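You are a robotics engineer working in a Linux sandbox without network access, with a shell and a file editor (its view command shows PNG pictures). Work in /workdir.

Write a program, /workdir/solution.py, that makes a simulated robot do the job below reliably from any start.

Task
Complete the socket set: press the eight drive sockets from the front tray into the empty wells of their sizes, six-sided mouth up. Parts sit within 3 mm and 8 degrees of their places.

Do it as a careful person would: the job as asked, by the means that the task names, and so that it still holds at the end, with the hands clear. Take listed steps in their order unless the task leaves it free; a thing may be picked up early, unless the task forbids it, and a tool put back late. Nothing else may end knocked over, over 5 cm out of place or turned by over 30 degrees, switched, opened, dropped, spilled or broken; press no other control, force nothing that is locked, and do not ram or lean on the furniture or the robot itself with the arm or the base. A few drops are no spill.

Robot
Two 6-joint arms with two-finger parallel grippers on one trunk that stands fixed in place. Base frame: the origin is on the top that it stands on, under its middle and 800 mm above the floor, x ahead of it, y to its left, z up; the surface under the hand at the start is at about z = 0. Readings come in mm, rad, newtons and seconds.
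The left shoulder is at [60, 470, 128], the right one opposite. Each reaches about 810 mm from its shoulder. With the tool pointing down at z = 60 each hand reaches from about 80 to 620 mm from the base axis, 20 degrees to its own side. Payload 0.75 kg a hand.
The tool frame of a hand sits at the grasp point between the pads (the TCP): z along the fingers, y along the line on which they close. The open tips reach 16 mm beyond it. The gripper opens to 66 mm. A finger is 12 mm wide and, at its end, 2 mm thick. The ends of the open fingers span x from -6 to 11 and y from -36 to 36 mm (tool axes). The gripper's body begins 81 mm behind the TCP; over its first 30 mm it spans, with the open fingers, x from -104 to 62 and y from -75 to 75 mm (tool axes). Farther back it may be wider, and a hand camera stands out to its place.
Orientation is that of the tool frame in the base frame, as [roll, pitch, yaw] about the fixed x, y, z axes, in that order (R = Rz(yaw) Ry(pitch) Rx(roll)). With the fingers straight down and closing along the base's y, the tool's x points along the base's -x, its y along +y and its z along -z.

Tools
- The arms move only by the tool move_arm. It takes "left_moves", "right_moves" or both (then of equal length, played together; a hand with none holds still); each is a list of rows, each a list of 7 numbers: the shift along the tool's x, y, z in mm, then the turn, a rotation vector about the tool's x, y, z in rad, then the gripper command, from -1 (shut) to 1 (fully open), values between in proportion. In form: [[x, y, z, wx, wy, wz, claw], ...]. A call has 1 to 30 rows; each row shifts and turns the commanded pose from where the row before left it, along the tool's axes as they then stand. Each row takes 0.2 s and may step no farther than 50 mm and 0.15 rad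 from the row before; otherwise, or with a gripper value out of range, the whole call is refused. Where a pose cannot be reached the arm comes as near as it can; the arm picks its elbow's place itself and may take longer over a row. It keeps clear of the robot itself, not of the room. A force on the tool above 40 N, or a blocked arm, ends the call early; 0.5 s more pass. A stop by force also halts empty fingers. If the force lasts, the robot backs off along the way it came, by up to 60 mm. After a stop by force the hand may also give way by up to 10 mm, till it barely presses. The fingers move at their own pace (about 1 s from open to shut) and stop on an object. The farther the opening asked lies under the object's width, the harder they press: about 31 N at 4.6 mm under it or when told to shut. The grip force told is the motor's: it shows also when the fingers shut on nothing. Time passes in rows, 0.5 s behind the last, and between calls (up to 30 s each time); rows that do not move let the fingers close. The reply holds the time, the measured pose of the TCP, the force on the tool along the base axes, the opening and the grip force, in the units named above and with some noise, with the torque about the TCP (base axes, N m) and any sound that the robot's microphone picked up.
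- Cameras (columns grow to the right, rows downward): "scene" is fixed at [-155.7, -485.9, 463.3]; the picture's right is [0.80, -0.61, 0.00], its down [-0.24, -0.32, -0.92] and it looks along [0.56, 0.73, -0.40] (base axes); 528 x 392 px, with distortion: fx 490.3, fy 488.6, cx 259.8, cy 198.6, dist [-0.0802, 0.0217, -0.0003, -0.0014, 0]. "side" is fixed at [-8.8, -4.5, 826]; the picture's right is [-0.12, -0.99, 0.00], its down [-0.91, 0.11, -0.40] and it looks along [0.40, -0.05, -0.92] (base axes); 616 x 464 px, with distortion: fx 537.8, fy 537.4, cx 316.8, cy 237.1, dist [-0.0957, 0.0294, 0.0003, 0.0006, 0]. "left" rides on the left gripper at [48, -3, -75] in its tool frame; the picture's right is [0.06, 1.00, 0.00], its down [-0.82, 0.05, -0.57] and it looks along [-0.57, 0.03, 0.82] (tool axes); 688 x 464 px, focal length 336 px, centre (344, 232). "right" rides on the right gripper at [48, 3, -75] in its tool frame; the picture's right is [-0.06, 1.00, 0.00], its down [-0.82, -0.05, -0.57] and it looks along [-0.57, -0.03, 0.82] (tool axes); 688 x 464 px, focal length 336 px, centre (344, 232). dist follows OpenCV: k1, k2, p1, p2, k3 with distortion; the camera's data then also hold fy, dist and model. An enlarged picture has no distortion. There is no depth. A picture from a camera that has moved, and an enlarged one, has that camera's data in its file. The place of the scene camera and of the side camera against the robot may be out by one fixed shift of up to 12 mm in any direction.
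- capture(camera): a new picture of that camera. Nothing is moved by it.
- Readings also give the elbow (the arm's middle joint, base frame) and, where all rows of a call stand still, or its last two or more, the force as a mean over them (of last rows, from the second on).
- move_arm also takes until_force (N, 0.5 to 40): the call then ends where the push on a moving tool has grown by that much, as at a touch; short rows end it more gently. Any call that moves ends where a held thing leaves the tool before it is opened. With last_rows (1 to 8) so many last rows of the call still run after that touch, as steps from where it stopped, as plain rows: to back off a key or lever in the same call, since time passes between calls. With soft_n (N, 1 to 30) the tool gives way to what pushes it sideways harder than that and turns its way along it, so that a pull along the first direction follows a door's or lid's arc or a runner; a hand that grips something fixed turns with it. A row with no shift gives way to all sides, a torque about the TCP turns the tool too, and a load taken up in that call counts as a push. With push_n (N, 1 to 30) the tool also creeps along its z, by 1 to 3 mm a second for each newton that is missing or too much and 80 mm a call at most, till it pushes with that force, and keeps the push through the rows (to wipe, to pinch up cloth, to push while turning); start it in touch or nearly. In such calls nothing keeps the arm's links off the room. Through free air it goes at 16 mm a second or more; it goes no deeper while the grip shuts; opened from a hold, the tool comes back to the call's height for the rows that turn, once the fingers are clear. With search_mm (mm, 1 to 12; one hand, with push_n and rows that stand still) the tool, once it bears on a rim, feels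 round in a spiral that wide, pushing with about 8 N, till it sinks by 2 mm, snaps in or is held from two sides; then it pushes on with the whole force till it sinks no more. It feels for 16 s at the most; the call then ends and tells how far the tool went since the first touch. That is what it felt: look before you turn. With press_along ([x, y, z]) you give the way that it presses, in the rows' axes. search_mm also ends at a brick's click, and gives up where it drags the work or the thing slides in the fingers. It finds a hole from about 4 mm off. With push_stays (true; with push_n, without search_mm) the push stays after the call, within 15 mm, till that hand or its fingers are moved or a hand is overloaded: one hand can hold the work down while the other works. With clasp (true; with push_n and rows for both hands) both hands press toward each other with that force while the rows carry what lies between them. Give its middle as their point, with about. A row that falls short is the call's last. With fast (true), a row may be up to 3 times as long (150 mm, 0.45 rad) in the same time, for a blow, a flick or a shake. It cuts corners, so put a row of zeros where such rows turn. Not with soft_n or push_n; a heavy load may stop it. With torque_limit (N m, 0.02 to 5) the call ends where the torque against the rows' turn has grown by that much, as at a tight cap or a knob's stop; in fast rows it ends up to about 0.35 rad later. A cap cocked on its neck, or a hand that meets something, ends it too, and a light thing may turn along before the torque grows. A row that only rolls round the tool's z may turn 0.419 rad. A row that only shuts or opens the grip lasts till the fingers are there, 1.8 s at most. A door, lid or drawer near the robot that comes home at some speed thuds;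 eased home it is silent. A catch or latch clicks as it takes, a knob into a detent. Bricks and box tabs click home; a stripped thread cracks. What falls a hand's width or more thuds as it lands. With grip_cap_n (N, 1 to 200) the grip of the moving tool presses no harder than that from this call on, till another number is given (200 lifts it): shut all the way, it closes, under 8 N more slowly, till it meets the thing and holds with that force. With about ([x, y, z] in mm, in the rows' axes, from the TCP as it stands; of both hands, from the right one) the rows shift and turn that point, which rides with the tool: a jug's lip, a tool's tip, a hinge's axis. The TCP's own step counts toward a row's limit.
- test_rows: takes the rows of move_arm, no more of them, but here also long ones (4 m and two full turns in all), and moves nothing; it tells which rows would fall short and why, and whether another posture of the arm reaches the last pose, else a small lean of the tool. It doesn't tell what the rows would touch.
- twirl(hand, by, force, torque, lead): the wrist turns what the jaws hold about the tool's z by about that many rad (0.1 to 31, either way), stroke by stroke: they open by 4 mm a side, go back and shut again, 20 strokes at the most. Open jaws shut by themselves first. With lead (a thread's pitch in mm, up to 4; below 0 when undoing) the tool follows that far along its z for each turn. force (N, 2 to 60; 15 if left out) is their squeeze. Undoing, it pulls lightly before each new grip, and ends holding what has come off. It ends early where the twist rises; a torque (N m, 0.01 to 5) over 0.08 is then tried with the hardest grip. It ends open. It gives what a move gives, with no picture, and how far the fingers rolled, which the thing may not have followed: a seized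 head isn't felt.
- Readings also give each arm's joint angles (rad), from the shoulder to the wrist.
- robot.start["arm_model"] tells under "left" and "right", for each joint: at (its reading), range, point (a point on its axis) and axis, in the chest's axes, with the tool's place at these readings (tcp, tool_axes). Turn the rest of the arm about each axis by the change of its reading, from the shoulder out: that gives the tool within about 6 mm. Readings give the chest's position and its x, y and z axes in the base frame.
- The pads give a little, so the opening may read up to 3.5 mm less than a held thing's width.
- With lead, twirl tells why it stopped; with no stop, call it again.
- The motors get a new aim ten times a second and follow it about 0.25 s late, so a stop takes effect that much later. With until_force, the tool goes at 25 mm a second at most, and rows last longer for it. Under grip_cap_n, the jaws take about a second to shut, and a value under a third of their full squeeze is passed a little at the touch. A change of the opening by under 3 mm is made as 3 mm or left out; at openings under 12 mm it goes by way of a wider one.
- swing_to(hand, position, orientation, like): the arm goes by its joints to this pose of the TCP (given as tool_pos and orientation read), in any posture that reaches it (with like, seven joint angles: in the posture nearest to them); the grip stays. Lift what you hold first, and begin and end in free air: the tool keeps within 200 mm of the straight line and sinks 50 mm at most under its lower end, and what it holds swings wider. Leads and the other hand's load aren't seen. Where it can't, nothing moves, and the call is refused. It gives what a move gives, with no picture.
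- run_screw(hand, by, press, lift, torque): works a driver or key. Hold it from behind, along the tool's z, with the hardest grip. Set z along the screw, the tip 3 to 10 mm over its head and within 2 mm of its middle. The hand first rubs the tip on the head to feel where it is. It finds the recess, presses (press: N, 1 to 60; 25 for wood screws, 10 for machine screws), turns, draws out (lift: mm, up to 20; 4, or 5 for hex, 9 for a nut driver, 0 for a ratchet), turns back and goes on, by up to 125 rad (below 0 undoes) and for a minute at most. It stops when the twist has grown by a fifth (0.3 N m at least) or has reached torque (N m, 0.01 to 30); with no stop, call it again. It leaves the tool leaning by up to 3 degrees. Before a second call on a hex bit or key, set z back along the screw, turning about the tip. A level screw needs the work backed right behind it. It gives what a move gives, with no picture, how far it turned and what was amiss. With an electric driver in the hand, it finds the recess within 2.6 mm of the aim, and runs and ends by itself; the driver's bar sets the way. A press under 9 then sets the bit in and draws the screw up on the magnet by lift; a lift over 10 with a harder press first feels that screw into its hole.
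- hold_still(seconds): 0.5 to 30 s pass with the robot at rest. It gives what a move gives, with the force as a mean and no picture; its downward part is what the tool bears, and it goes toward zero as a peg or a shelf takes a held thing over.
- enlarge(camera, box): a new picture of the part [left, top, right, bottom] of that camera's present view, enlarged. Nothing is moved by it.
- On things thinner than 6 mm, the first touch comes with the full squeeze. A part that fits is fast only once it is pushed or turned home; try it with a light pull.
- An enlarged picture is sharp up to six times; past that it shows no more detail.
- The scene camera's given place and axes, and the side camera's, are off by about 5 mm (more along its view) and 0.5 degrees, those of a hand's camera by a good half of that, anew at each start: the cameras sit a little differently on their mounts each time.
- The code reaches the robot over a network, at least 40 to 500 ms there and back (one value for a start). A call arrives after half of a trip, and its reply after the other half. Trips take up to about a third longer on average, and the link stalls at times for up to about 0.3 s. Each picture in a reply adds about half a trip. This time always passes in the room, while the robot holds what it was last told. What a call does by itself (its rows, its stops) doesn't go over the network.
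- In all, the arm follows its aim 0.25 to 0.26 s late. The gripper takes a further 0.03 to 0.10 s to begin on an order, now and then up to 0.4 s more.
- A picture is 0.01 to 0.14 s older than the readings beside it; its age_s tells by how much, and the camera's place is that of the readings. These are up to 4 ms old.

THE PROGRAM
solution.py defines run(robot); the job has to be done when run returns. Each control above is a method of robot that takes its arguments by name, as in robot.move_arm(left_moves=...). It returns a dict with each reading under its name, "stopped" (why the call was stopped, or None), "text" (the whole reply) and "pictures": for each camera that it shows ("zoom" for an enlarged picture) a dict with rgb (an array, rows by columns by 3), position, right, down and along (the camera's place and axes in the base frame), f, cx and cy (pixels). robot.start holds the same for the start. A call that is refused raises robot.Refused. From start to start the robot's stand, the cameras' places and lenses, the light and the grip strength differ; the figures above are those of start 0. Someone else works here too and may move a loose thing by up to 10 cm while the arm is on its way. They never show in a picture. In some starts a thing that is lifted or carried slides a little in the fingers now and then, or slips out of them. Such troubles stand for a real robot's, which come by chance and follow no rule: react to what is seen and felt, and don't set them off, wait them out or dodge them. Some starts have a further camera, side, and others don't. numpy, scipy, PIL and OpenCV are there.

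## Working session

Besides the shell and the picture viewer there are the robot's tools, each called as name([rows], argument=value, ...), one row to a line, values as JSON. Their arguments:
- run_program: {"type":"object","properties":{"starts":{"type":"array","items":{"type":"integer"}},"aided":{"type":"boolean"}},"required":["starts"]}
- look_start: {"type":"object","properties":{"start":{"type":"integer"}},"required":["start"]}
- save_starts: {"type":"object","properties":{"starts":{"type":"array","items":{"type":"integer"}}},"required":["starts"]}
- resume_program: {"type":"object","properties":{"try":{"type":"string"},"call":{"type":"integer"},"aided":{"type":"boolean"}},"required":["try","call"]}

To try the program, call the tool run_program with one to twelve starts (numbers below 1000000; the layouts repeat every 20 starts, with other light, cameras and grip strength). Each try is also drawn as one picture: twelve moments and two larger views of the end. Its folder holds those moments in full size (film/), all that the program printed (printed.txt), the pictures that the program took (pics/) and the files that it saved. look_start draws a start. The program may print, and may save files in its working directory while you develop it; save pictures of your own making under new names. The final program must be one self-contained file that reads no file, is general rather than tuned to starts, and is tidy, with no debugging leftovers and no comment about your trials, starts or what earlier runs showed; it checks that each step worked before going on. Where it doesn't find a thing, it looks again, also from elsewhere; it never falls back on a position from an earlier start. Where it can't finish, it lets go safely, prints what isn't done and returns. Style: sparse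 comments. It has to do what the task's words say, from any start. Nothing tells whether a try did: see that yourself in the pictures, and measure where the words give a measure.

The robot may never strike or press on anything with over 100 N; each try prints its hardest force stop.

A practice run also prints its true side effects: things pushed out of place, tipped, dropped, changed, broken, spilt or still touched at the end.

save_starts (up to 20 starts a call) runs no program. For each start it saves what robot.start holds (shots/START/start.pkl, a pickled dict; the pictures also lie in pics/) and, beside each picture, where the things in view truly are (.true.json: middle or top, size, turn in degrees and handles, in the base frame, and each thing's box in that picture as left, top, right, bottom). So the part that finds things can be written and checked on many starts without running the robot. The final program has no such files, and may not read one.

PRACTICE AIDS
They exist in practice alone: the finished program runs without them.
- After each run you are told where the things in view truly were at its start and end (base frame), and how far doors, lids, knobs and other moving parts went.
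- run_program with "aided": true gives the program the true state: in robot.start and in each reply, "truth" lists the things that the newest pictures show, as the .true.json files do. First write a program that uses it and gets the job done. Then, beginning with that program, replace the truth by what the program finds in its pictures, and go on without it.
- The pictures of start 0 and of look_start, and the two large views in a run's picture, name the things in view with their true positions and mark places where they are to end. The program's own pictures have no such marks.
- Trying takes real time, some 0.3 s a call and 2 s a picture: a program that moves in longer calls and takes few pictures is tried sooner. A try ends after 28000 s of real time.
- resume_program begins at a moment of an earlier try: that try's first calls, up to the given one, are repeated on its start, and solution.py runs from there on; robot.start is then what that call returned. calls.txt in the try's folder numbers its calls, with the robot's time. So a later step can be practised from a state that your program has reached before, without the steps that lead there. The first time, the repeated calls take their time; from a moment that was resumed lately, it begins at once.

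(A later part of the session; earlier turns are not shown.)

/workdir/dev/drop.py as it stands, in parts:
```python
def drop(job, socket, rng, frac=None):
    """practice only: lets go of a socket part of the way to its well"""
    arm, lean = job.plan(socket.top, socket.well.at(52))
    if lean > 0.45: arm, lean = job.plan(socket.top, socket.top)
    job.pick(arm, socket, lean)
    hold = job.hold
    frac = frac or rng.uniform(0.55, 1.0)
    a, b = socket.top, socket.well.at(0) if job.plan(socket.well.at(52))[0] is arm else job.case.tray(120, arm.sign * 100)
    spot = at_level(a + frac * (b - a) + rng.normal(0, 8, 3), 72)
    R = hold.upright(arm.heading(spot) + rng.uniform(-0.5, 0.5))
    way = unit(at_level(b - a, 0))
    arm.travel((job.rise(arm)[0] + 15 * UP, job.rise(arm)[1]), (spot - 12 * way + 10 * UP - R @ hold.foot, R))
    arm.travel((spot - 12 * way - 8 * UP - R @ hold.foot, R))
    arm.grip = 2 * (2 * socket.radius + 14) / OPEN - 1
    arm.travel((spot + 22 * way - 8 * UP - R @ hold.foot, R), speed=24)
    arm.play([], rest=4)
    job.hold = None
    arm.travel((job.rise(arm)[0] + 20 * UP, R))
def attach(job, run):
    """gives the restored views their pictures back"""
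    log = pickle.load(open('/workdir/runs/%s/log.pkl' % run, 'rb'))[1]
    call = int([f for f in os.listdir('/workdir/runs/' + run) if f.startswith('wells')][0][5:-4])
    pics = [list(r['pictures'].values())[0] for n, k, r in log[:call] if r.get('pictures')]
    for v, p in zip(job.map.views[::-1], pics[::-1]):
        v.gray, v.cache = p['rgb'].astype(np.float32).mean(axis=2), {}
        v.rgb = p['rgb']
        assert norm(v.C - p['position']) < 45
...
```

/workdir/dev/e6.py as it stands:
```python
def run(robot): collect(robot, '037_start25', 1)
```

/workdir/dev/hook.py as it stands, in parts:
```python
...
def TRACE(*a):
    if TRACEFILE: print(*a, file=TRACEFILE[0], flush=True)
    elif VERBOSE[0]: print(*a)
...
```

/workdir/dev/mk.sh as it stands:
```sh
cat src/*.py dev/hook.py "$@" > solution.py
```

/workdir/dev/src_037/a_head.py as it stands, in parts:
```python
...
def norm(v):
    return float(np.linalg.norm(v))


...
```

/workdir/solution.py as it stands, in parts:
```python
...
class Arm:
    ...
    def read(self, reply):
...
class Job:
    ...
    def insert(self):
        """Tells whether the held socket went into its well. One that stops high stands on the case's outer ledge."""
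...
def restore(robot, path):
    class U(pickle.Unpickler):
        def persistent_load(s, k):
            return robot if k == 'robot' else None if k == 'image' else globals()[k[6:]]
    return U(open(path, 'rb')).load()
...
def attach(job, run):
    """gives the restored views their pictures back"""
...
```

```bash
cd /workdir && cat dev/base.py | head -30; cat > dev/q1.py <<'E'
import sys, pickle, numpy as np, cv2
D = pickle.load(open('/workdir/runs/%s/drops.pkl' % sys.argv[1], 'rb'))
rows = []
for t, c, vs in D['close']:
    if c[2] < 28: continue
    ims = []
    for v in vs:
        g = v['gray'].astype(np.float32)
        q = (c - v['C']) @ v['R']; uv = q[:2] / q[2] * v['f'] + v['c']
        im = cv2.getRectSubPix(g, (400, 400), tuple(map(float, uv)))
        ims.append(cv2.resize(im, (300, 300), interpolation=cv2.INTER_AREA))
    while len(ims) < 4: ims.append(np.zeros((300, 300), np.float32))
    rows.append(np.hstack(ims))
cv2.imwrite('/workdir/v/a.png', np.vstack(rows).clip(0, 255).astype(np.uint8))
E
python dev/q1.py 038_start25
```

```text
import numpy as np, pickle, cv2
from scipy.spatial.transform import Rotation as Rot

def down(yaw=0.0):
    return Rot.from_euler('z', yaw).as_matrix() @ np.diag([-1.0, 1.0, -1.0])

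class Arm:
    def __init__(s, robot, side):
        s.r, s.side = robot, side
        s.last = robot.start
        s.p, s.R = s.pose()
        s.g = 1.0
    def pose(s, rep=None):
        rep = rep or s.last
        return np.array(rep[s.side+'_tool_pos']), Rot.from_euler('xyz', rep[s.side+'_orientation']).as_matrix()
    def rows(s, p, R, step=40.0, turn=0.14, n=None):
        p = np.asarray(p, float)
        w = Rot.from_matrix(s.R.T @ R).as_rotvec()
        n = n or max(1, int(np.ceil(max(np.linalg.norm(p-s.p)/step, np.linalg.norm(w)/turn))))
        d = (p-s.p)/n
        out = []
        Rk = s.R
        for k in range(n):
            out.append([*map(float, Rk.T @ d), *map(float, w/n), float(s.g)])
            Rk = Rk @ Rot.from_rotvec(w/n).as_matrix()
        return out
    def go(s, p, R=None, g=None, still=1, step=40.0, **kw):
        R = s.R if R is None else R
        if g is not None: s.g = g
        rows = s.rows(p, R, step) + [[0,0,0,0,0,0,float(s.g)]]*still
```

View /workdir/v/a.png

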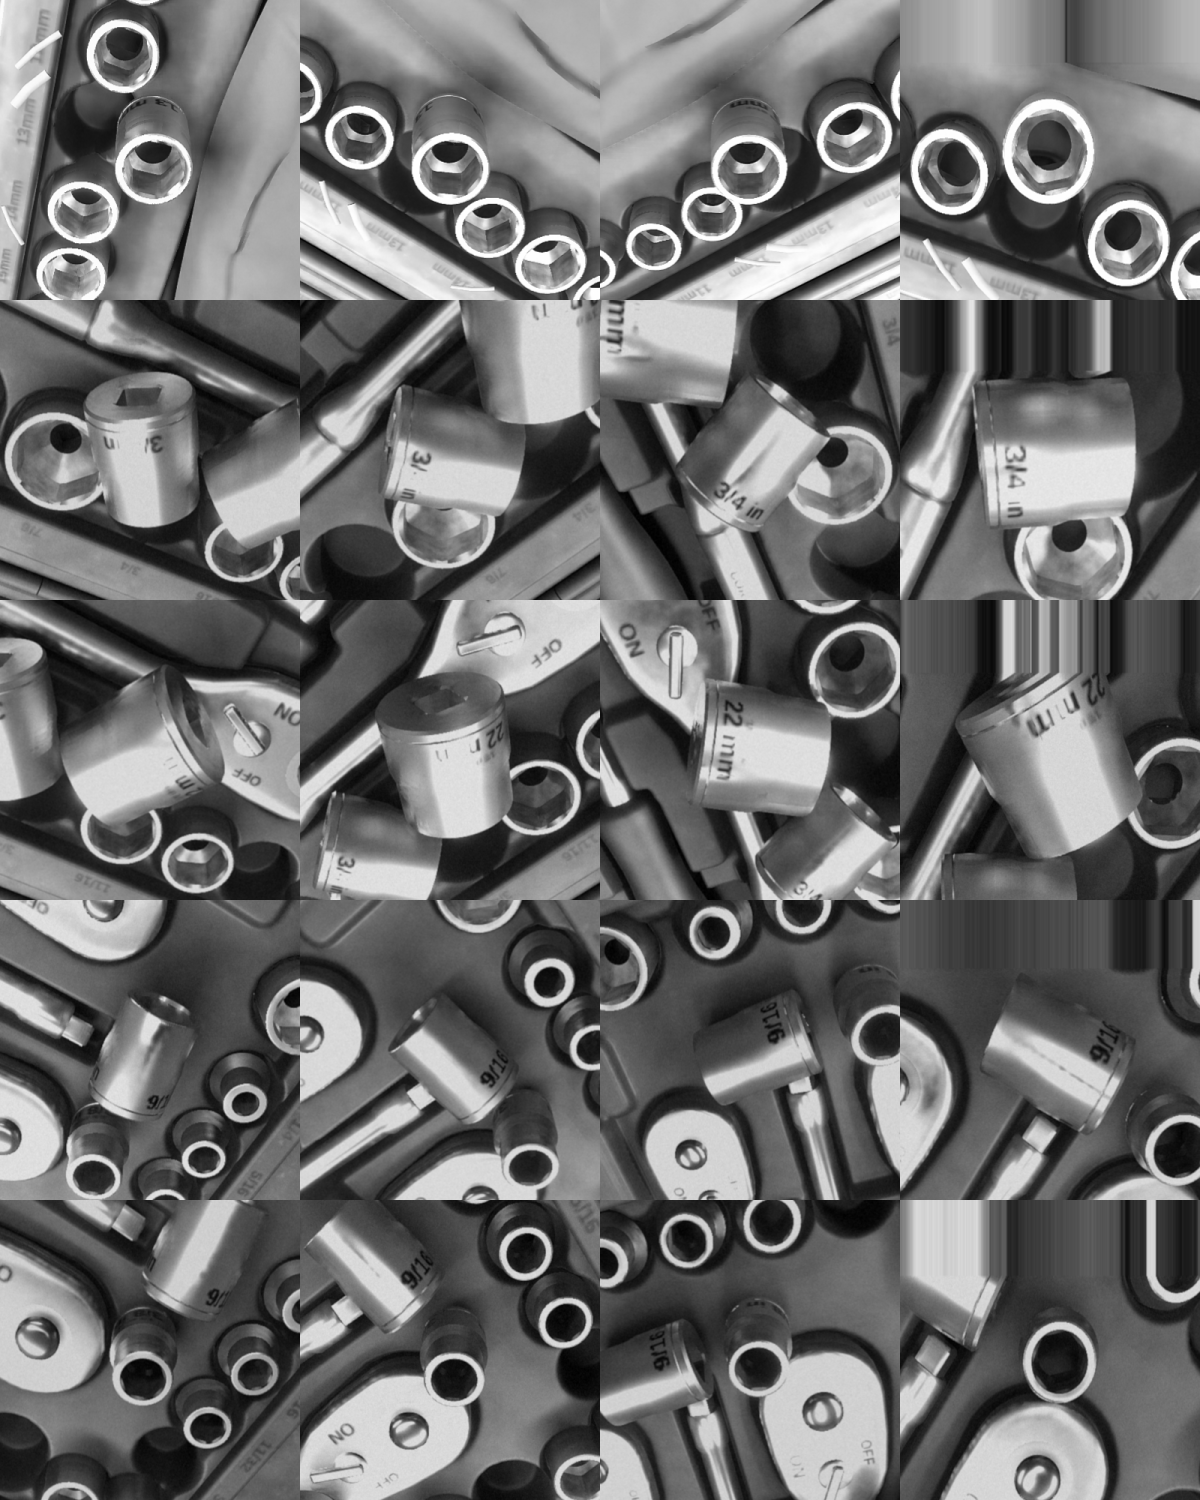

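```bash
cd /workdir && cat > dev/q2.py <<'E'
import sys, pickle, numpy as np, cv2
D = pickle.load(open('/workdir/runs/%s/drops.pkl' % sys.argv[1], 'rb'))
rows = []
def K(v): return np.array([[v['f'], 0, v['c'][0]], [0, v['f'], v['c'][1]], [0, 0, 1]])
for k in map(int, sys.argv[2:]):
    a, b = D['first'][k], D['again'][k]
    print(k, a['side'], a['C'].round(1), (b['C'] - a['C']).round(1), np.degrees(np.linalg.norm(cv2.Rodrigues(a['R'].T @ b['R'])[0])).round(2))
    z = 33
    Ma = K(a) @ a['R'].T @ np.column_stack([[1, 0, 0], [0, 1, 0], np.array([0, 0, z]) - a['C']])
    Mb = K(b) @ b['R'].T @ np.column_stack([[1, 0, 0], [0, 1, 0], np.array([0, 0, z]) - b['C']])
    A = cv2.warpPerspective(a['gray'].astype(np.float32), Mb @ np.linalg.inv(Ma), (688, 464))
    B = b['gray'].astype(np.float32)
    d = np.abs(np.log(cv2.GaussianBlur(A, (0, 0), 1) + 25) - np.log(cv2.GaussianBlur(B, (0, 0), 1) + 25))
    rows.append(np.hstack([B, d * 400]))
cv2.imwrite('/workdir/v/a.png', np.vstack(rows).clip(0, 255).astype(np.uint8))
E
python dev/q2.py 038_start25 4 5 6
```

```text
4 left [359.  214.2 224.5] [-0.  -0.3 -0.3] 0.67
5 left [429.1 172.1 213.4] [-2.3 -1.5 -0.8] 0.63
6 left [372.3  74.3 201. ] [-0.6  1.6 -1.4] 0.82
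```

View /workdir/v/a.png

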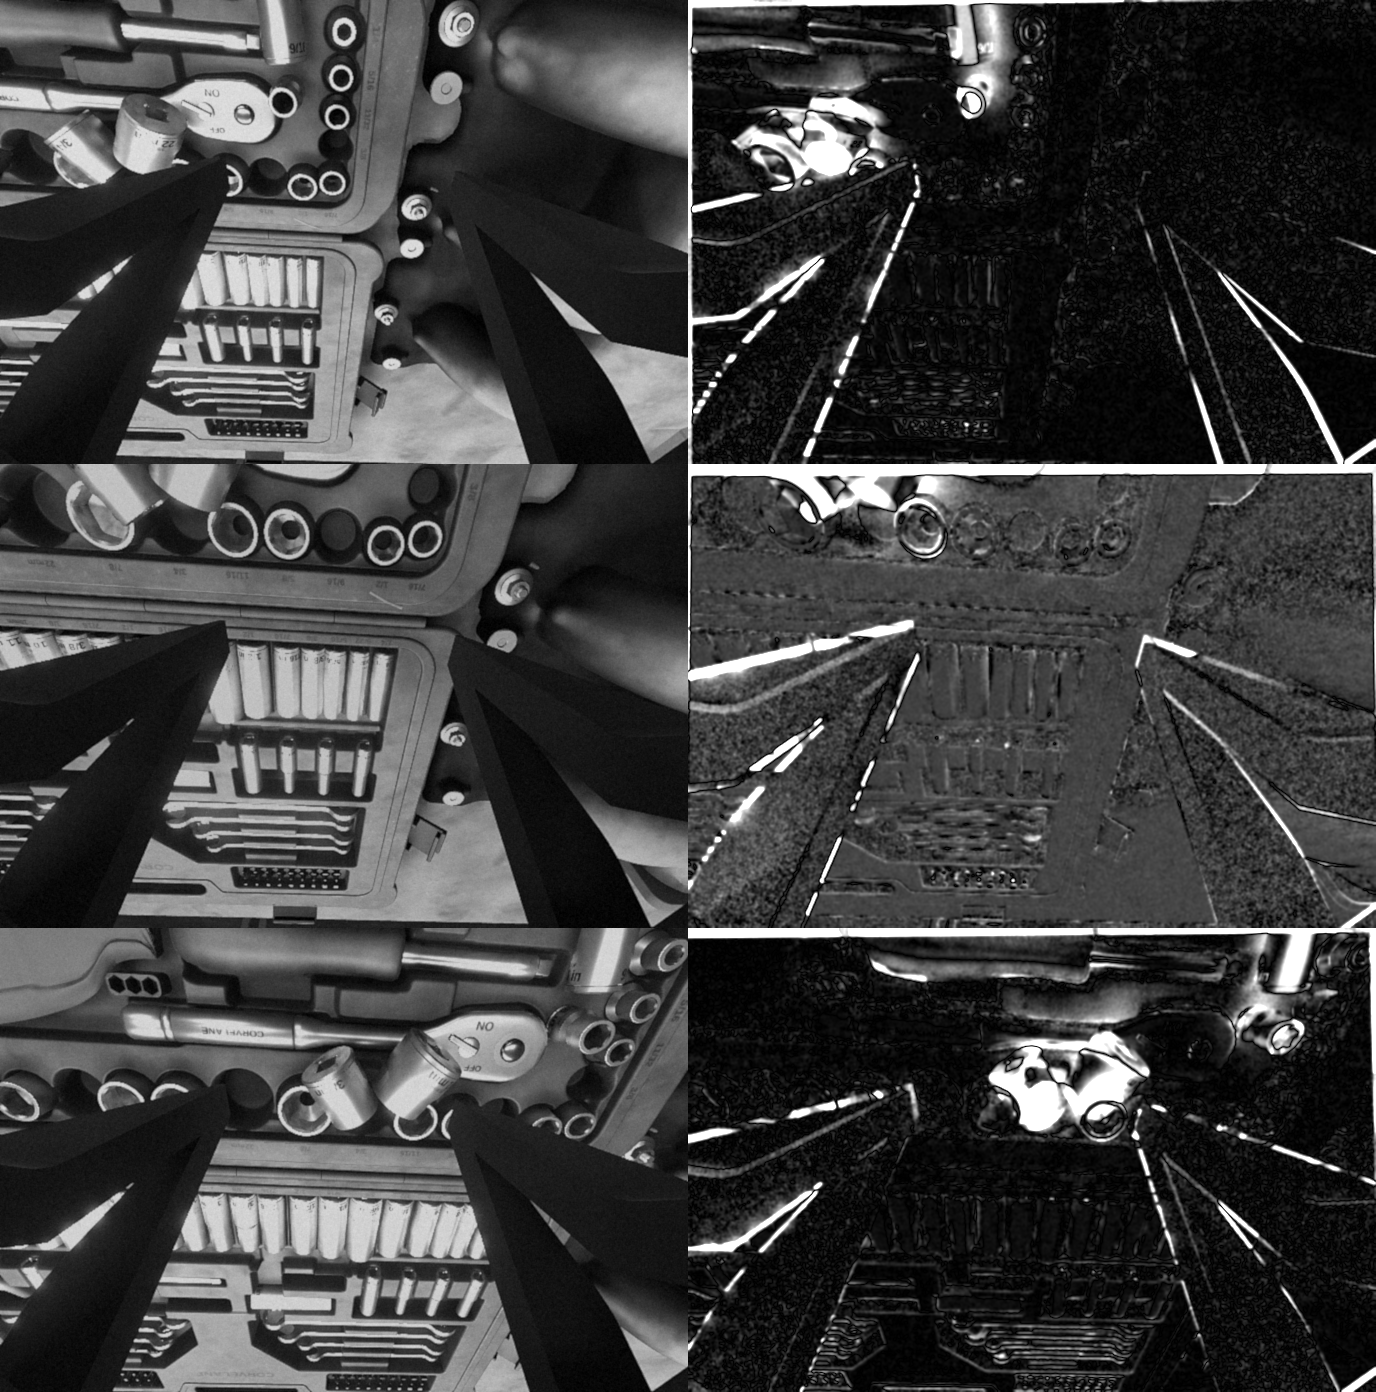

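```bash
cd /workdir && sed -i 's/frac = frac or rng.uniform(0.55, 1.0)/frac = frac or rng.uniform(0.7, 1.05)/' dev/drop.py && echo "def run(robot): collect(robot, '037_start20', 2)" > dev/e6.py && sh dev/mk.sh dev/drop.py dev/e6.py && grep -h '^lying' runs/03[3-7]*/trace.txt | awk '{for(i=1;i<=NF;i++) if($i=="score") printf "%s ", $(i+1)}'
```

```text
0.62 0.33 0.53 0.20 0.47 0.44 0.59 0.23 0.22 0.27 0.21 0.28 0.26 0.19 0.19 0.28 0.22 0.24 0.23 0.27 0.63 0.56 0.63 0.72 0.56 0.64 0.59 0.47 0.65 0.45 0.65 0.39 0.49 0.27 0.56 0.32 0.26 0.33 0.28 0.28 0.24 0.32 0.27 0.35 0.29 
```

resume_program(try="037_start20", call=111, aided=true)

```text
start 20: the program ran to its end; ended at 683 s after 310 calls; force stops 0; side effects: none; picture: runs/039_start20/film.png
truly, at the start (base frame, mm): three-eighths drive socket middle [311.0, 108.0, 23.0], turned -90.0 degrees; three-eighths drive socket middle [310.0, -64.0, 23.0], turned -90.0 degrees; three-eighths drive socket middle [310.0, 22.0, 23.0], turned 83.0 degrees; three-eighths drive socket middle [329.0, 151.0, 21.0], turned 83.0 degrees; three-eighths drive socket middle [310.0, -150.0, 21.0], turned 78.0 degrees; three-eighths drive socket middle [328.0, -21.0, 21.0], turned 87.0 degrees; quarter drive socket middle [329.0, 65.0, 20.0], turned 80.0 degrees; quarter drive socket middle [320.0, -116.0, 20.0], turned -9.0 degrees; small ratchet reversing lever middle [401.0, 144.0, 36.0], turned to -24.0 degrees (shut -24.0, open 24.0); small ratchet release button middle [402.0, 163.0, 36.0], slid to -0.0 (shut 0.0, open 2.0); nylon pouch middle [433.0, -106.0, 28.0]; small ratchet middle [402.0, 102.0, 30.0], turned -90.0 degrees; quarter drive socket middle [342.0, -218.0, 26.0], turned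 153.0 degrees; quarter drive socket middle [309.0, -218.0, 26.0], turned -12.0 degrees; quarter drive socket middle [307.0, 220.0, 26.0], turned -105.0 degrees; quarter drive socket middle [360.0, -218.0, 26.0], turned 87.0 degrees
truly, at the end (base frame, mm): three-eighths drive socket middle [505.0, 30.0, 35.0], turned -69.0 degrees; three-eighths drive socket middle [505.0, 98.0, 40.0], turned -100.0 degrees; three-eighths drive socket middle [488.0, -49.0, 42.0], turned 46.0 degrees; three-eighths drive socket middle [430.0, 182.0, 37.0], turned 104.0 degrees; three-eighths drive socket middle [507.0, -155.0, 35.0], turned 24.0 degrees; three-eighths drive socket middle [428.0, 141.0, 36.0], turned -97.0 degrees; quarter drive socket middle [324.0, -179.0, 20.0], turned 58.0 degrees; quarter drive socket middle [293.0, 143.0, 20.0], turned 5.0 degrees; large ratchet release button middle [471.0, 166.0, 36.0], slid to -0.0 (shut 0.0, open 2.0); large ratchet reversing lever middle [470.0, 142.0, 36.0], turned to -24.0 degrees (shut -24.0, open 24.0); small ratchet release button middle [401.0, 163.0, 36.0], slid to -0.0 (shut 0.0, open 2.0); small ratchet reversing lever middle [401.0, 144.0, 36.0], turned to -24.0 degrees (shut -24.0, open 24.0); small ratchet middle [402.0, 102.0, 30.0], turned -90.0 degrees; large ratchet middle [470.0, 81.0, 28.0], turned -90.0 degrees; three-eighths drive socket middle [448.0, 218.0, 25.0], turned 164.0 degrees; three-eighths drive socket middle [510.0, 151.0, 25.0], turned -99.0 degrees
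truly, parts that move: small ratchet reversing lever turns from -24 (shut) to 24 (open) degrees: -24 at the start, -24 to -24 on the way, -24 at the end; small ratchet release button slides from 0 (shut) to 2 (open) mm: -0 at the start, -0 to -0 on the way, -0 at the end; large ratchet release button slides from 0 (shut) to 2 (open) mm: -0 at the start, -0 to -0 on the way, -0 at the end; large ratchet reversing lever turns from -24 (shut) to 24 (open) degrees: -24 at the start, -24 to -24 on the way, -24 at the end
a move fell short: out of reach
```

```bash
cd /workdir && grep -v '^   ' runs/039_start20/trace.txt | cut -c1-900; python dev/q1.py 039_start20; echo "def run(robot): collect(robot, '037_start29', 3)" > dev/e6.py && sh dev/mk.sh dev/drop.py dev/e6.py
```

```text
TROUBLE a move fell short: out of reach call 98
offset [-0.22  2.34] [([505.0, 30.0, 35.0], [30.0, 30.0, 30.0], 45, -69.0), ([505.0, 98.0, 40.0], [27.0, 27.0, 30.0], 48, -100.0), ([488.0, -49.0, 42.0], [24.0, 24.0, 30.0], 0, 46.0), ([430.0, 182.0, 37.0], [21.0, 21.0, 27.0], 92, 104.0), ([507.0, -155.0, 35.0], [19.0, 19.0, 27.0], 112, 24.0), ([428.0, 141.0, 36.0], [17.0, 17.0, 27.0], 99, -97.0), ([324.0, -179.0, 20.0], [14.0, 14.0, 25.0], 0, 58.0), ([293.0, 143.0, 20.0], [12.0, 12.0, 25.0], 0, 5.0)]
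kept dropped at call 310
```

View /workdir/v/a.png

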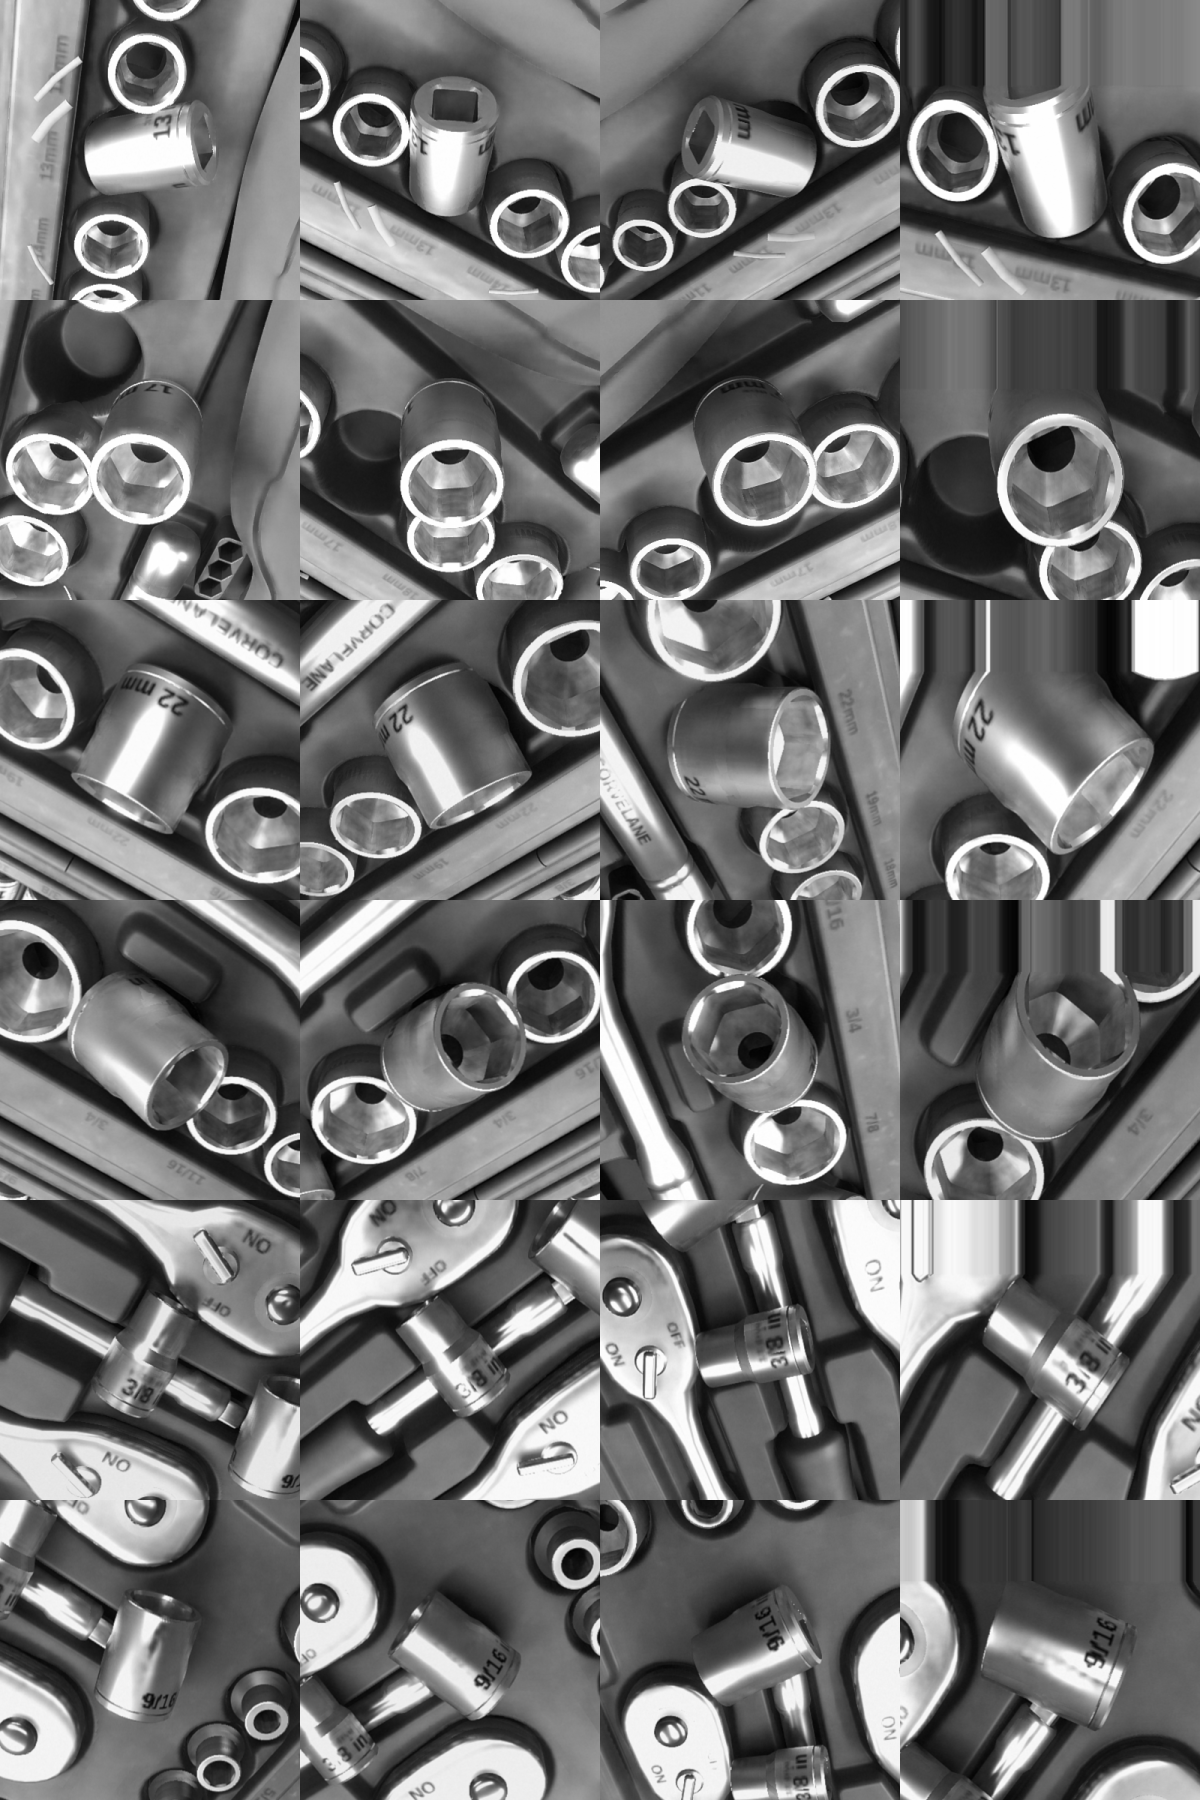

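```bash
cd /workdir && sed -i 's/frac = frac or rng.uniform(0.7, 1.05)/frac = frac or rng.uniform(0.5, 0.85)/; s/else job.case.tray(120, arm.sign \* 100)/and norm(socket.well.at(0) - socket.top) > 150 else job.case.tray(190, socket.top[1] * 0.9 + 30)/' dev/drop.py && grep -n "a, b =" dev/drop.py; echo "def run(robot): collect(robot, '037_start24', 3)" > dev/e6.py && sh dev/mk.sh dev/drop.py dev/e6.py
```

```text
8:    a, b = socket.top, socket.well.at(0) if job.plan(socket.well.at(52))[0] is arm and norm(socket.well.at(0) - socket.top) > 150 else job.case.tray(190, socket.top[1] * 0.9 + 30)
```

resume_program(try="037_start24", call=105, aided=true)

```text
start 24: the program crashed; ended at 189 s after 0 calls; force stops 0; side effects: none; picture: runs/040_start24/film.png
truly, at the start (base frame, mm): three-eighths drive socket middle [261.0, 58.0, 23.0], turned -90.0 degrees; three-eighths drive socket middle [260.0, -114.0, 23.0], turned -90.0 degrees; three-eighths drive socket middle [260.0, -28.0, 23.0], turned 83.0 degrees; three-eighths drive socket middle [279.0, 101.0, 21.0], turned 83.0 degrees; three-eighths drive socket middle [260.0, -200.0, 21.0], turned 78.0 degrees; three-eighths drive socket middle [278.0, -71.0, 21.0], turned 87.0 degrees; quarter drive socket middle [279.0, 15.0, 20.0], turned 80.0 degrees; quarter drive socket middle [270.0, -166.0, 20.0], turned -9.0 degrees; small ratchet reversing lever middle [351.0, 94.0, 36.0], turned to -24.0 degrees (shut -24.0, open 24.0); small ratchet release button middle [352.0, 113.0, 36.0], slid to -0.0 (shut 0.0, open 2.0); small ratchet middle [352.0, 52.0, 30.0], turned -90.0 degrees; large ratchet reversing lever middle [419.0, 92.0, 36.0], turned to -24.0 degrees (shut -24.0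, open 24.0); large ratchet release button middle [421.0, 116.0, 36.0], slid to -0.0 (shut 0.0, open 2.0); quarter drive socket middle [329.0, 170.0, 26.0], turned -42.0 degrees; quarter drive socket middle [351.0, 168.0, 26.0], turned 150.0 degrees; quarter drive socket middle [310.0, 170.0, 26.0], turned 89.0 degrees
truly, at the end (base frame, mm): three-eighths drive socket middle [261.0, 58.0, 23.0], turned -90.0 degrees; three-eighths drive socket middle [260.0, -114.0, 23.0], turned -90.0 degrees; three-eighths drive socket middle [260.0, -28.0, 23.0], turned 83.0 degrees; three-eighths drive socket middle [279.0, 101.0, 21.0], turned 83.0 degrees; three-eighths drive socket middle [260.0, -200.0, 21.0], turned 78.0 degrees; three-eighths drive socket middle [278.0, -71.0, 21.0], turned 87.0 degrees; quarter drive socket middle [279.0, 15.0, 20.0], turned 80.0 degrees; quarter drive socket middle [270.0, -166.0, 20.0], turned -9.0 degrees; three-eighths drive socket middle [460.0, 75.0, 23.0], turned -61.0 degrees; large ratchet middle [420.0, 31.0, 28.0], turned -90.0 degrees; large ratchet reversing lever middle [419.0, 92.0, 36.0], turned to -24.0 degrees (shut -24.0, open 24.0); three-eighths drive socket middle [458.0, 15.0, 23.0], turned 46.0 degrees; three-eighths drive socket middle [460.0, 101.0, 25.0], turned -99.0 degrees; large ratchet release button middle [421.0, 116.0, 36.0], slid to -0.0 (shut 0.0, open 2.0); quarter drive deep socket middle [547.0, 77.0, 29.0], turned -90.0 degrees; three-eighths drive deep socket middle [550.0, 55.0, 27.0], turned 90.0 degrees
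truly, parts that move: small ratchet reversing lever turns from -24 (shut) to 24 (open) degrees: -24 at the start, -24 to -24 on the way, -24 at the end; small ratchet release button slides from 0 (shut) to 2 (open) mm: -0 at the start, -0 to -0 on the way, -0 at the end; large ratchet reversing lever turns from -24 (shut) to 24 (open) degrees: -24 at the start, -24 to -24 on the way, -24 at the end; large ratchet release button slides from 0 (shut) to 2 (open) mm: -0 at the start, -0 to -0 on the way, -0 at the end
Traceback (most recent call last):
  File "solution.py", line 1669, in run
    def run(robot): collect(robot, '037_start24', 3)
                    ~~~~~~~^^^^^^^^^^^^^^^^^^^^^^^^^
  File "solution.py", line 1631, in collect
    attach(job, run)
    ~~~~~~^^^^^^^^^^
  File "solution.py", line 1623, in attach
    assert norm(v.C - p['position']) < 45
           ^^^^^^^^^^^^^^^^^^^^^^^^^^^^^^
AssertionError
```

```bash
cd /workdir && ls runs/037_start24 runs/037_start27 | grep -v '^pick'; grep -v '^ ' runs/037_start24/trace.txt | head -30 | cut -c1-200; sed -i 's/        assert norm(v.C - p\[.position.\]) < 45/        TRACE("   attach", (v.C - p["position"]).round())/' dev/drop.py
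```

```text
runs/037_start24:
calls.txt
film
film.png
log.pkl
pics
printed.txt
solution.py
trace.txt
trouble471.job
wells105.job

runs/037_start27:
calls.txt
film
film.png
log.pkl
pics
printed.txt
retrieve533.job
retrieve712.job
retrieve775.job
retrieve846.job
retrieve897.job
retrieve958.job
solution.py
trace.txt
trouble117.job
trouble275.job
trouble414.job
trouble446.job
trouble755.job
trouble826.job
trouble878.job
trouble938.job
trouble999.job
views570.pkl
views619.pkl
views744.pkl
views806.pkl
views878.pkl
views928.pkl
views990.pkl
wells105.job
lens [ 49.31  -2.88 -75.14] [ 48.09  -3.84 -74.77]
lens [ 50.57   4.08 -79.48] [ 46.79   1.63 -75.42]
case 35 [ 1. -0.] [np.float64(-266.40337972856327), np.float64(171.2459290786675)] 469.9182072045229
well [ 285.2  -266.91    0.  ] scores 0.67 0.62 d 12.3 depth 25.1 gap 18.4
well [ 380.99 -260.68    0.  ] scores 0.16 0.22 d 23.2 depth 25.9 gap 24.0
well [ 473.31 -198.58    0.  ] scores 0.58 0.74 d 16.8 depth 26.9 gap 24.7
well [ 469.41 -103.8     0.  ] scores 0.55 0.71 d 21.7 depth 29.9 gap 31.1
well [467.38 -16.83   0.  ] scores 0.57 0.52 d 28.5 depth 30.7 gap 39.5
well [236.77 172.11   0.  ] scores 0.64 0.53 d 9.7 depth 25.1 gap 15.7
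well [446.4  170.17   0.  ] scores 0.57 0.69 d 14.7 depth 26.8 gap 24.9
well [470.54 127.61   0.  ] scores 0.57 0.72 d 18.7 depth 27.0 gap 26.8
well [468.28  50.     0.  ] scores 0.50 0.47 d 24.7 depth 29.9 gap 32.6
socket [287.91 -68.98  34.77] 14.1 27.2 8 [446.83 170.19   0.  ] cost 3.3
socket [288.35 103.34  34.65] 19.7 27.0 5 [470.68 127.77   0.  ] cost 0.8
socket [270.46  60.24  37.68] 28.5 30.1 5 [467.99 -16.91   0.  ] cost 2.4
socket [288.57  17.25  32.73] 14.3 25.1 5 [ 285.62 -266.94    0.  ] cost 1.4
socket [269.72 -25.95  37.72] 22.7 30.1 5 [ 469.95 -103.93    0.  ] cost 2.7
socket [ 280.69 -164.03   32.7 ] 11.8 25.1 5 [236.96 172.38   0.  ] cost 1.3
socket [ 270.06 -112.2    37.72] 25.1 30.1 4 [468.28  50.     0.  ] cost 0.5
socket [ 270.4  -198.67   34.62] 18.1 27.0 3 [ 473.76 -198.93    0.  ] cost 0.1
kept wells105 at call 105
kept pick105 at call 105
PICK the socket of 14 x 27 mm left lean 5 [287.91 -68.98  34.77] call 105
kept pick152 at call 152
PICK the socket of 20 x 27 mm left lean 0 [288.35 103.34  34.65] call 152
kept pick203 at call 203
PICK the socket of 25 x 30 mm left lean 15 [ 270.06 -112.2    37.72] call 203
kept pick251 at call 251
PICK the socket of 28 x 30 mm right lean 14 [270.46  60.24  37.68] call 251
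kept pick300 at call 300
```

```bash
cd /workdir && cat dev/rp.py; cat > dev/q3.py <<'E'
import sys; sys.path.insert(0, '/workdir')
exec(open('/workdir/solution.py').read())
class R: log = []
job = restore(R(), '/workdir/runs/037_start24/wells105.job')
attach(job, '037_start24')
print(len(job.map.views))
E
python dev/q3.py | tr '\n' ' '
```

```text
import pickle, glob, time, sys
import numpy as np
np.set_printoptions(suppress=True, linewidth=160, precision=2)
def load_src(g):
    for f in sorted(glob.glob('/workdir/src/*.py')):
        exec(compile(open(f).read(), f, 'exec'), g)
class Replay:
    class Refused(Exception): pass
        s.start, s.log = pickle.load(open(path + '/log.pkl', 'rb')); s.i = 0
    def __getattr__(s, name):
        def call(**kw):
            n, k, rep = s.log[s.i]; s.i += 1
            assert n == name, (n, name, s.i)
            return rep
        return call
def load_all(g, *files):
    load_src(g)
    for f in ('dev/hook.py',) + files: exec(compile(open('/workdir/' + f).read(), f, 'exec'), g)
def pics_of(path):
    s, log = pickle.load(open(path + '/log.pkl', 'rb'))
    return [list(r['pictures'].values())[0] for n, k, r in log if r.get('pictures')]Traceback (most recent call last):
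  File "/workdir/dev/q3.py", line 5, in <module>
    attach(job, '037_start24')
    ~~~~~~^^^^^^^^^^^^^^^^^^^^
  File "<string>", line 1623, in attach
AssertionError
```

```bash
cd /workdir && sh dev/mk.sh dev/drop.py dev/e6.py && python dev/q3.py | tr '\n' ' '
```

```text
   attach [ 4. -4. -1.]    attach [ 4. -2.  0.]    attach [ 4. -3. -3.]    attach [ 4. -1. -0.]    attach [ 4. -3. -2.]    attach [ 5. -1.  0.]    attach [ 4. -3. -2.]    attach [ 6. -2.  0.]    attach [-30.  42.   4.]    attach [ 47. -88.  17.]    attach [-25.  44.  -2.]    attach [  29. -117.    4.]    attach [-19.  50.   3.]    attach [ -66. -100.    0.]    attach [-17.  48.   3.]    attach [-68. -37.   1.]    attach [-24.  45.   2.]    attach [ 36. 226.  37.]    attach [ 89. -12.   0.]    attach [ 58. -87.  12.]    attach [-68. -30.  11.]    attach [-87.  10.  -0.]    attach [-86.  11.   2.]    attach [ 11. 108.   1.]    attach [22. 80. 32.]    attach [ 61.  93. -33.]    attach [93. 18. -7.]    attach [64. 93.  7.]    attach [-67.  41.   9.]    attach [-86.  -0.  -4.]    attach [-80.  -3.  -2.]    attach [  15. -106.  -13.]    attach [ 29. -63.  32.] 33 
```

```bash
cd /workdir && python - <<'E'
s = open('dev/drop.py').read()
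s = s.replace("for v, p in zip(job.map.views[::-1], pics[::-1]):", "for v, p in zip(job.map.views[:16], pics):")
s = s.replace('        TRACE("   attach", (v.C - p["position"]).round())', "        assert norm(v.C - p['position']) < 30")
open('dev/drop.py', 'w').write(s)
E
sh dev/mk.sh dev/drop.py dev/e6.py && python dev/q3.py
```

```text
33
```

resume_program(try="037_start24", call=105, aided=true)

```text
start 24: the program ran to its end; ended at 661 s after 313 calls; force stops 0; side effects: none; picture: runs/041_start24/film.png
truly, at the start (base frame, mm): three-eighths drive socket middle [261.0, 58.0, 23.0], turned -90.0 degrees; three-eighths drive socket middle [260.0, -114.0, 23.0], turned -90.0 degrees; three-eighths drive socket middle [260.0, -28.0, 23.0], turned 83.0 degrees; three-eighths drive socket middle [279.0, 101.0, 21.0], turned 83.0 degrees; three-eighths drive socket middle [260.0, -200.0, 21.0], turned 78.0 degrees; three-eighths drive socket middle [278.0, -71.0, 21.0], turned 87.0 degrees; quarter drive socket middle [279.0, 15.0, 20.0], turned 80.0 degrees; quarter drive socket middle [270.0, -166.0, 20.0], turned -9.0 degrees; small ratchet reversing lever middle [351.0, 94.0, 36.0], turned to -24.0 degrees (shut -24.0, open 24.0); small ratchet release button middle [352.0, 113.0, 36.0], slid to -0.0 (shut 0.0, open 2.0); small ratchet middle [352.0, 52.0, 30.0], turned -90.0 degrees; large ratchet reversing lever middle [419.0, 92.0, 36.0], turned to -24.0 degrees (shut -24.0, open 24.0); large ratchet release button middle [421.0, 116.0, 36.0], slid to -0.0 (shut 0.0, open 2.0); quarter drive socket middle [329.0, 170.0, 26.0], turned -42.0 degrees; quarter drive socket middle [351.0, 168.0, 26.0], turned 150.0 degrees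; quarter drive socket middle [310.0, 170.0, 26.0], turned 89.0 degrees
truly, at the end (base frame, mm): three-eighths drive socket middle [368.0, 13.0, 46.0], turned -131.0 degrees; three-eighths drive socket middle [405.0, -12.0, 45.0], turned -63.0 degrees; three-eighths drive socket middle [416.0, -83.0, 35.0], turned 65.0 degrees; three-eighths drive socket middle [262.0, 99.0, 18.0], turned -102.0 degrees; three-eighths drive socket middle [261.0, -203.0, 21.0], turned 80.0 degrees; three-eighths drive socket middle [371.0, 44.0, 48.0], turned 122.0 degrees; quarter drive socket middle [284.0, -131.0, 15.0], turned 162.0 degrees; quarter drive socket middle [352.0, -147.0, 40.0], turned 59.0 degrees; small ratchet reversing lever middle [352.0, 94.0, 36.0], turned to -24.0 degrees (shut -24.0, open 24.0); small ratchet middle [353.0, 52.0, 30.0], turned -90.0 degrees; small ratchet release button middle [352.0, 113.0, 36.0], slid to -0.0 (shut 0.0, open 2.0); quarter drive socket middle [274.0, 170.0, 26.0], turned 90.0 degrees; quarter drive socket middle [257.0, 170.0, 26.0], turned -105.0 degrees; quarter drive socket middle [291.0, 170.0, 26.0], turned 88.0 degrees; quarter drive socket middle [242.0, 170.0, 26.0], turned 36.0 degrees; quarter drive socket middle [310.0, 170.0, 26.0], turned 89.0 degrees
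truly, parts that move: small ratchet reversing lever turns from -24 (shut) to 24 (open) degrees: -24 at the start, -24 to -24 on the way, -24 at the end; small ratchet release button slides from 0 (shut) to 2 (open) mm: -0 at the start, -0 to -0 on the way, -0 at the end; large ratchet reversing lever turns from -24 (shut) to 24 (open) degrees: -24 at the start, -24 to -24 on the way, -24 at the end; large ratchet release button slides from 0 (shut) to 2 (open) mm: -0 at the start, -0 to -0 on the way, -0 at the end
a move fell short: stopped in row 6 (right hand): the held thing left the tool; the commanded pose is now the measured one
```

```bash
cd /workdir && grep -v '^   ' runs/041_start24/trace.txt | cut -c1-900; python dev/q1.py 041_start24
```

```text
TROUBLE a move fell short: stopped in row 6 (right hand): the held thing left the tool; the commanded pose is now the measured one call 134
offset [-10.15  -1.98] [([368.0, 13.0, 46.0], [30.0, 30.0, 30.0], 27, -131.0), ([405.0, -12.0, 45.0], [27.0, 27.0, 30.0], 45, -63.0), ([416.0, -83.0, 35.0], [24.0, 24.0, 30.0], 38, 65.0), ([262.0, 99.0, 18.0], [21.0, 21.0, 27.0], 92, -102.0), ([261.0, -203.0, 21.0], [19.0, 19.0, 27.0], 0, 80.0), ([371.0, 44.0, 48.0], [17.0, 17.0, 27.0], 0, 122.0), ([284.0, -131.0, 15.0], [14.0, 14.0, 25.0], 90, 162.0), ([352.0, -147.0, 40.0], [12.0, 12.0, 25.0], 85, 59.0)]
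kept dropped at call 313
```

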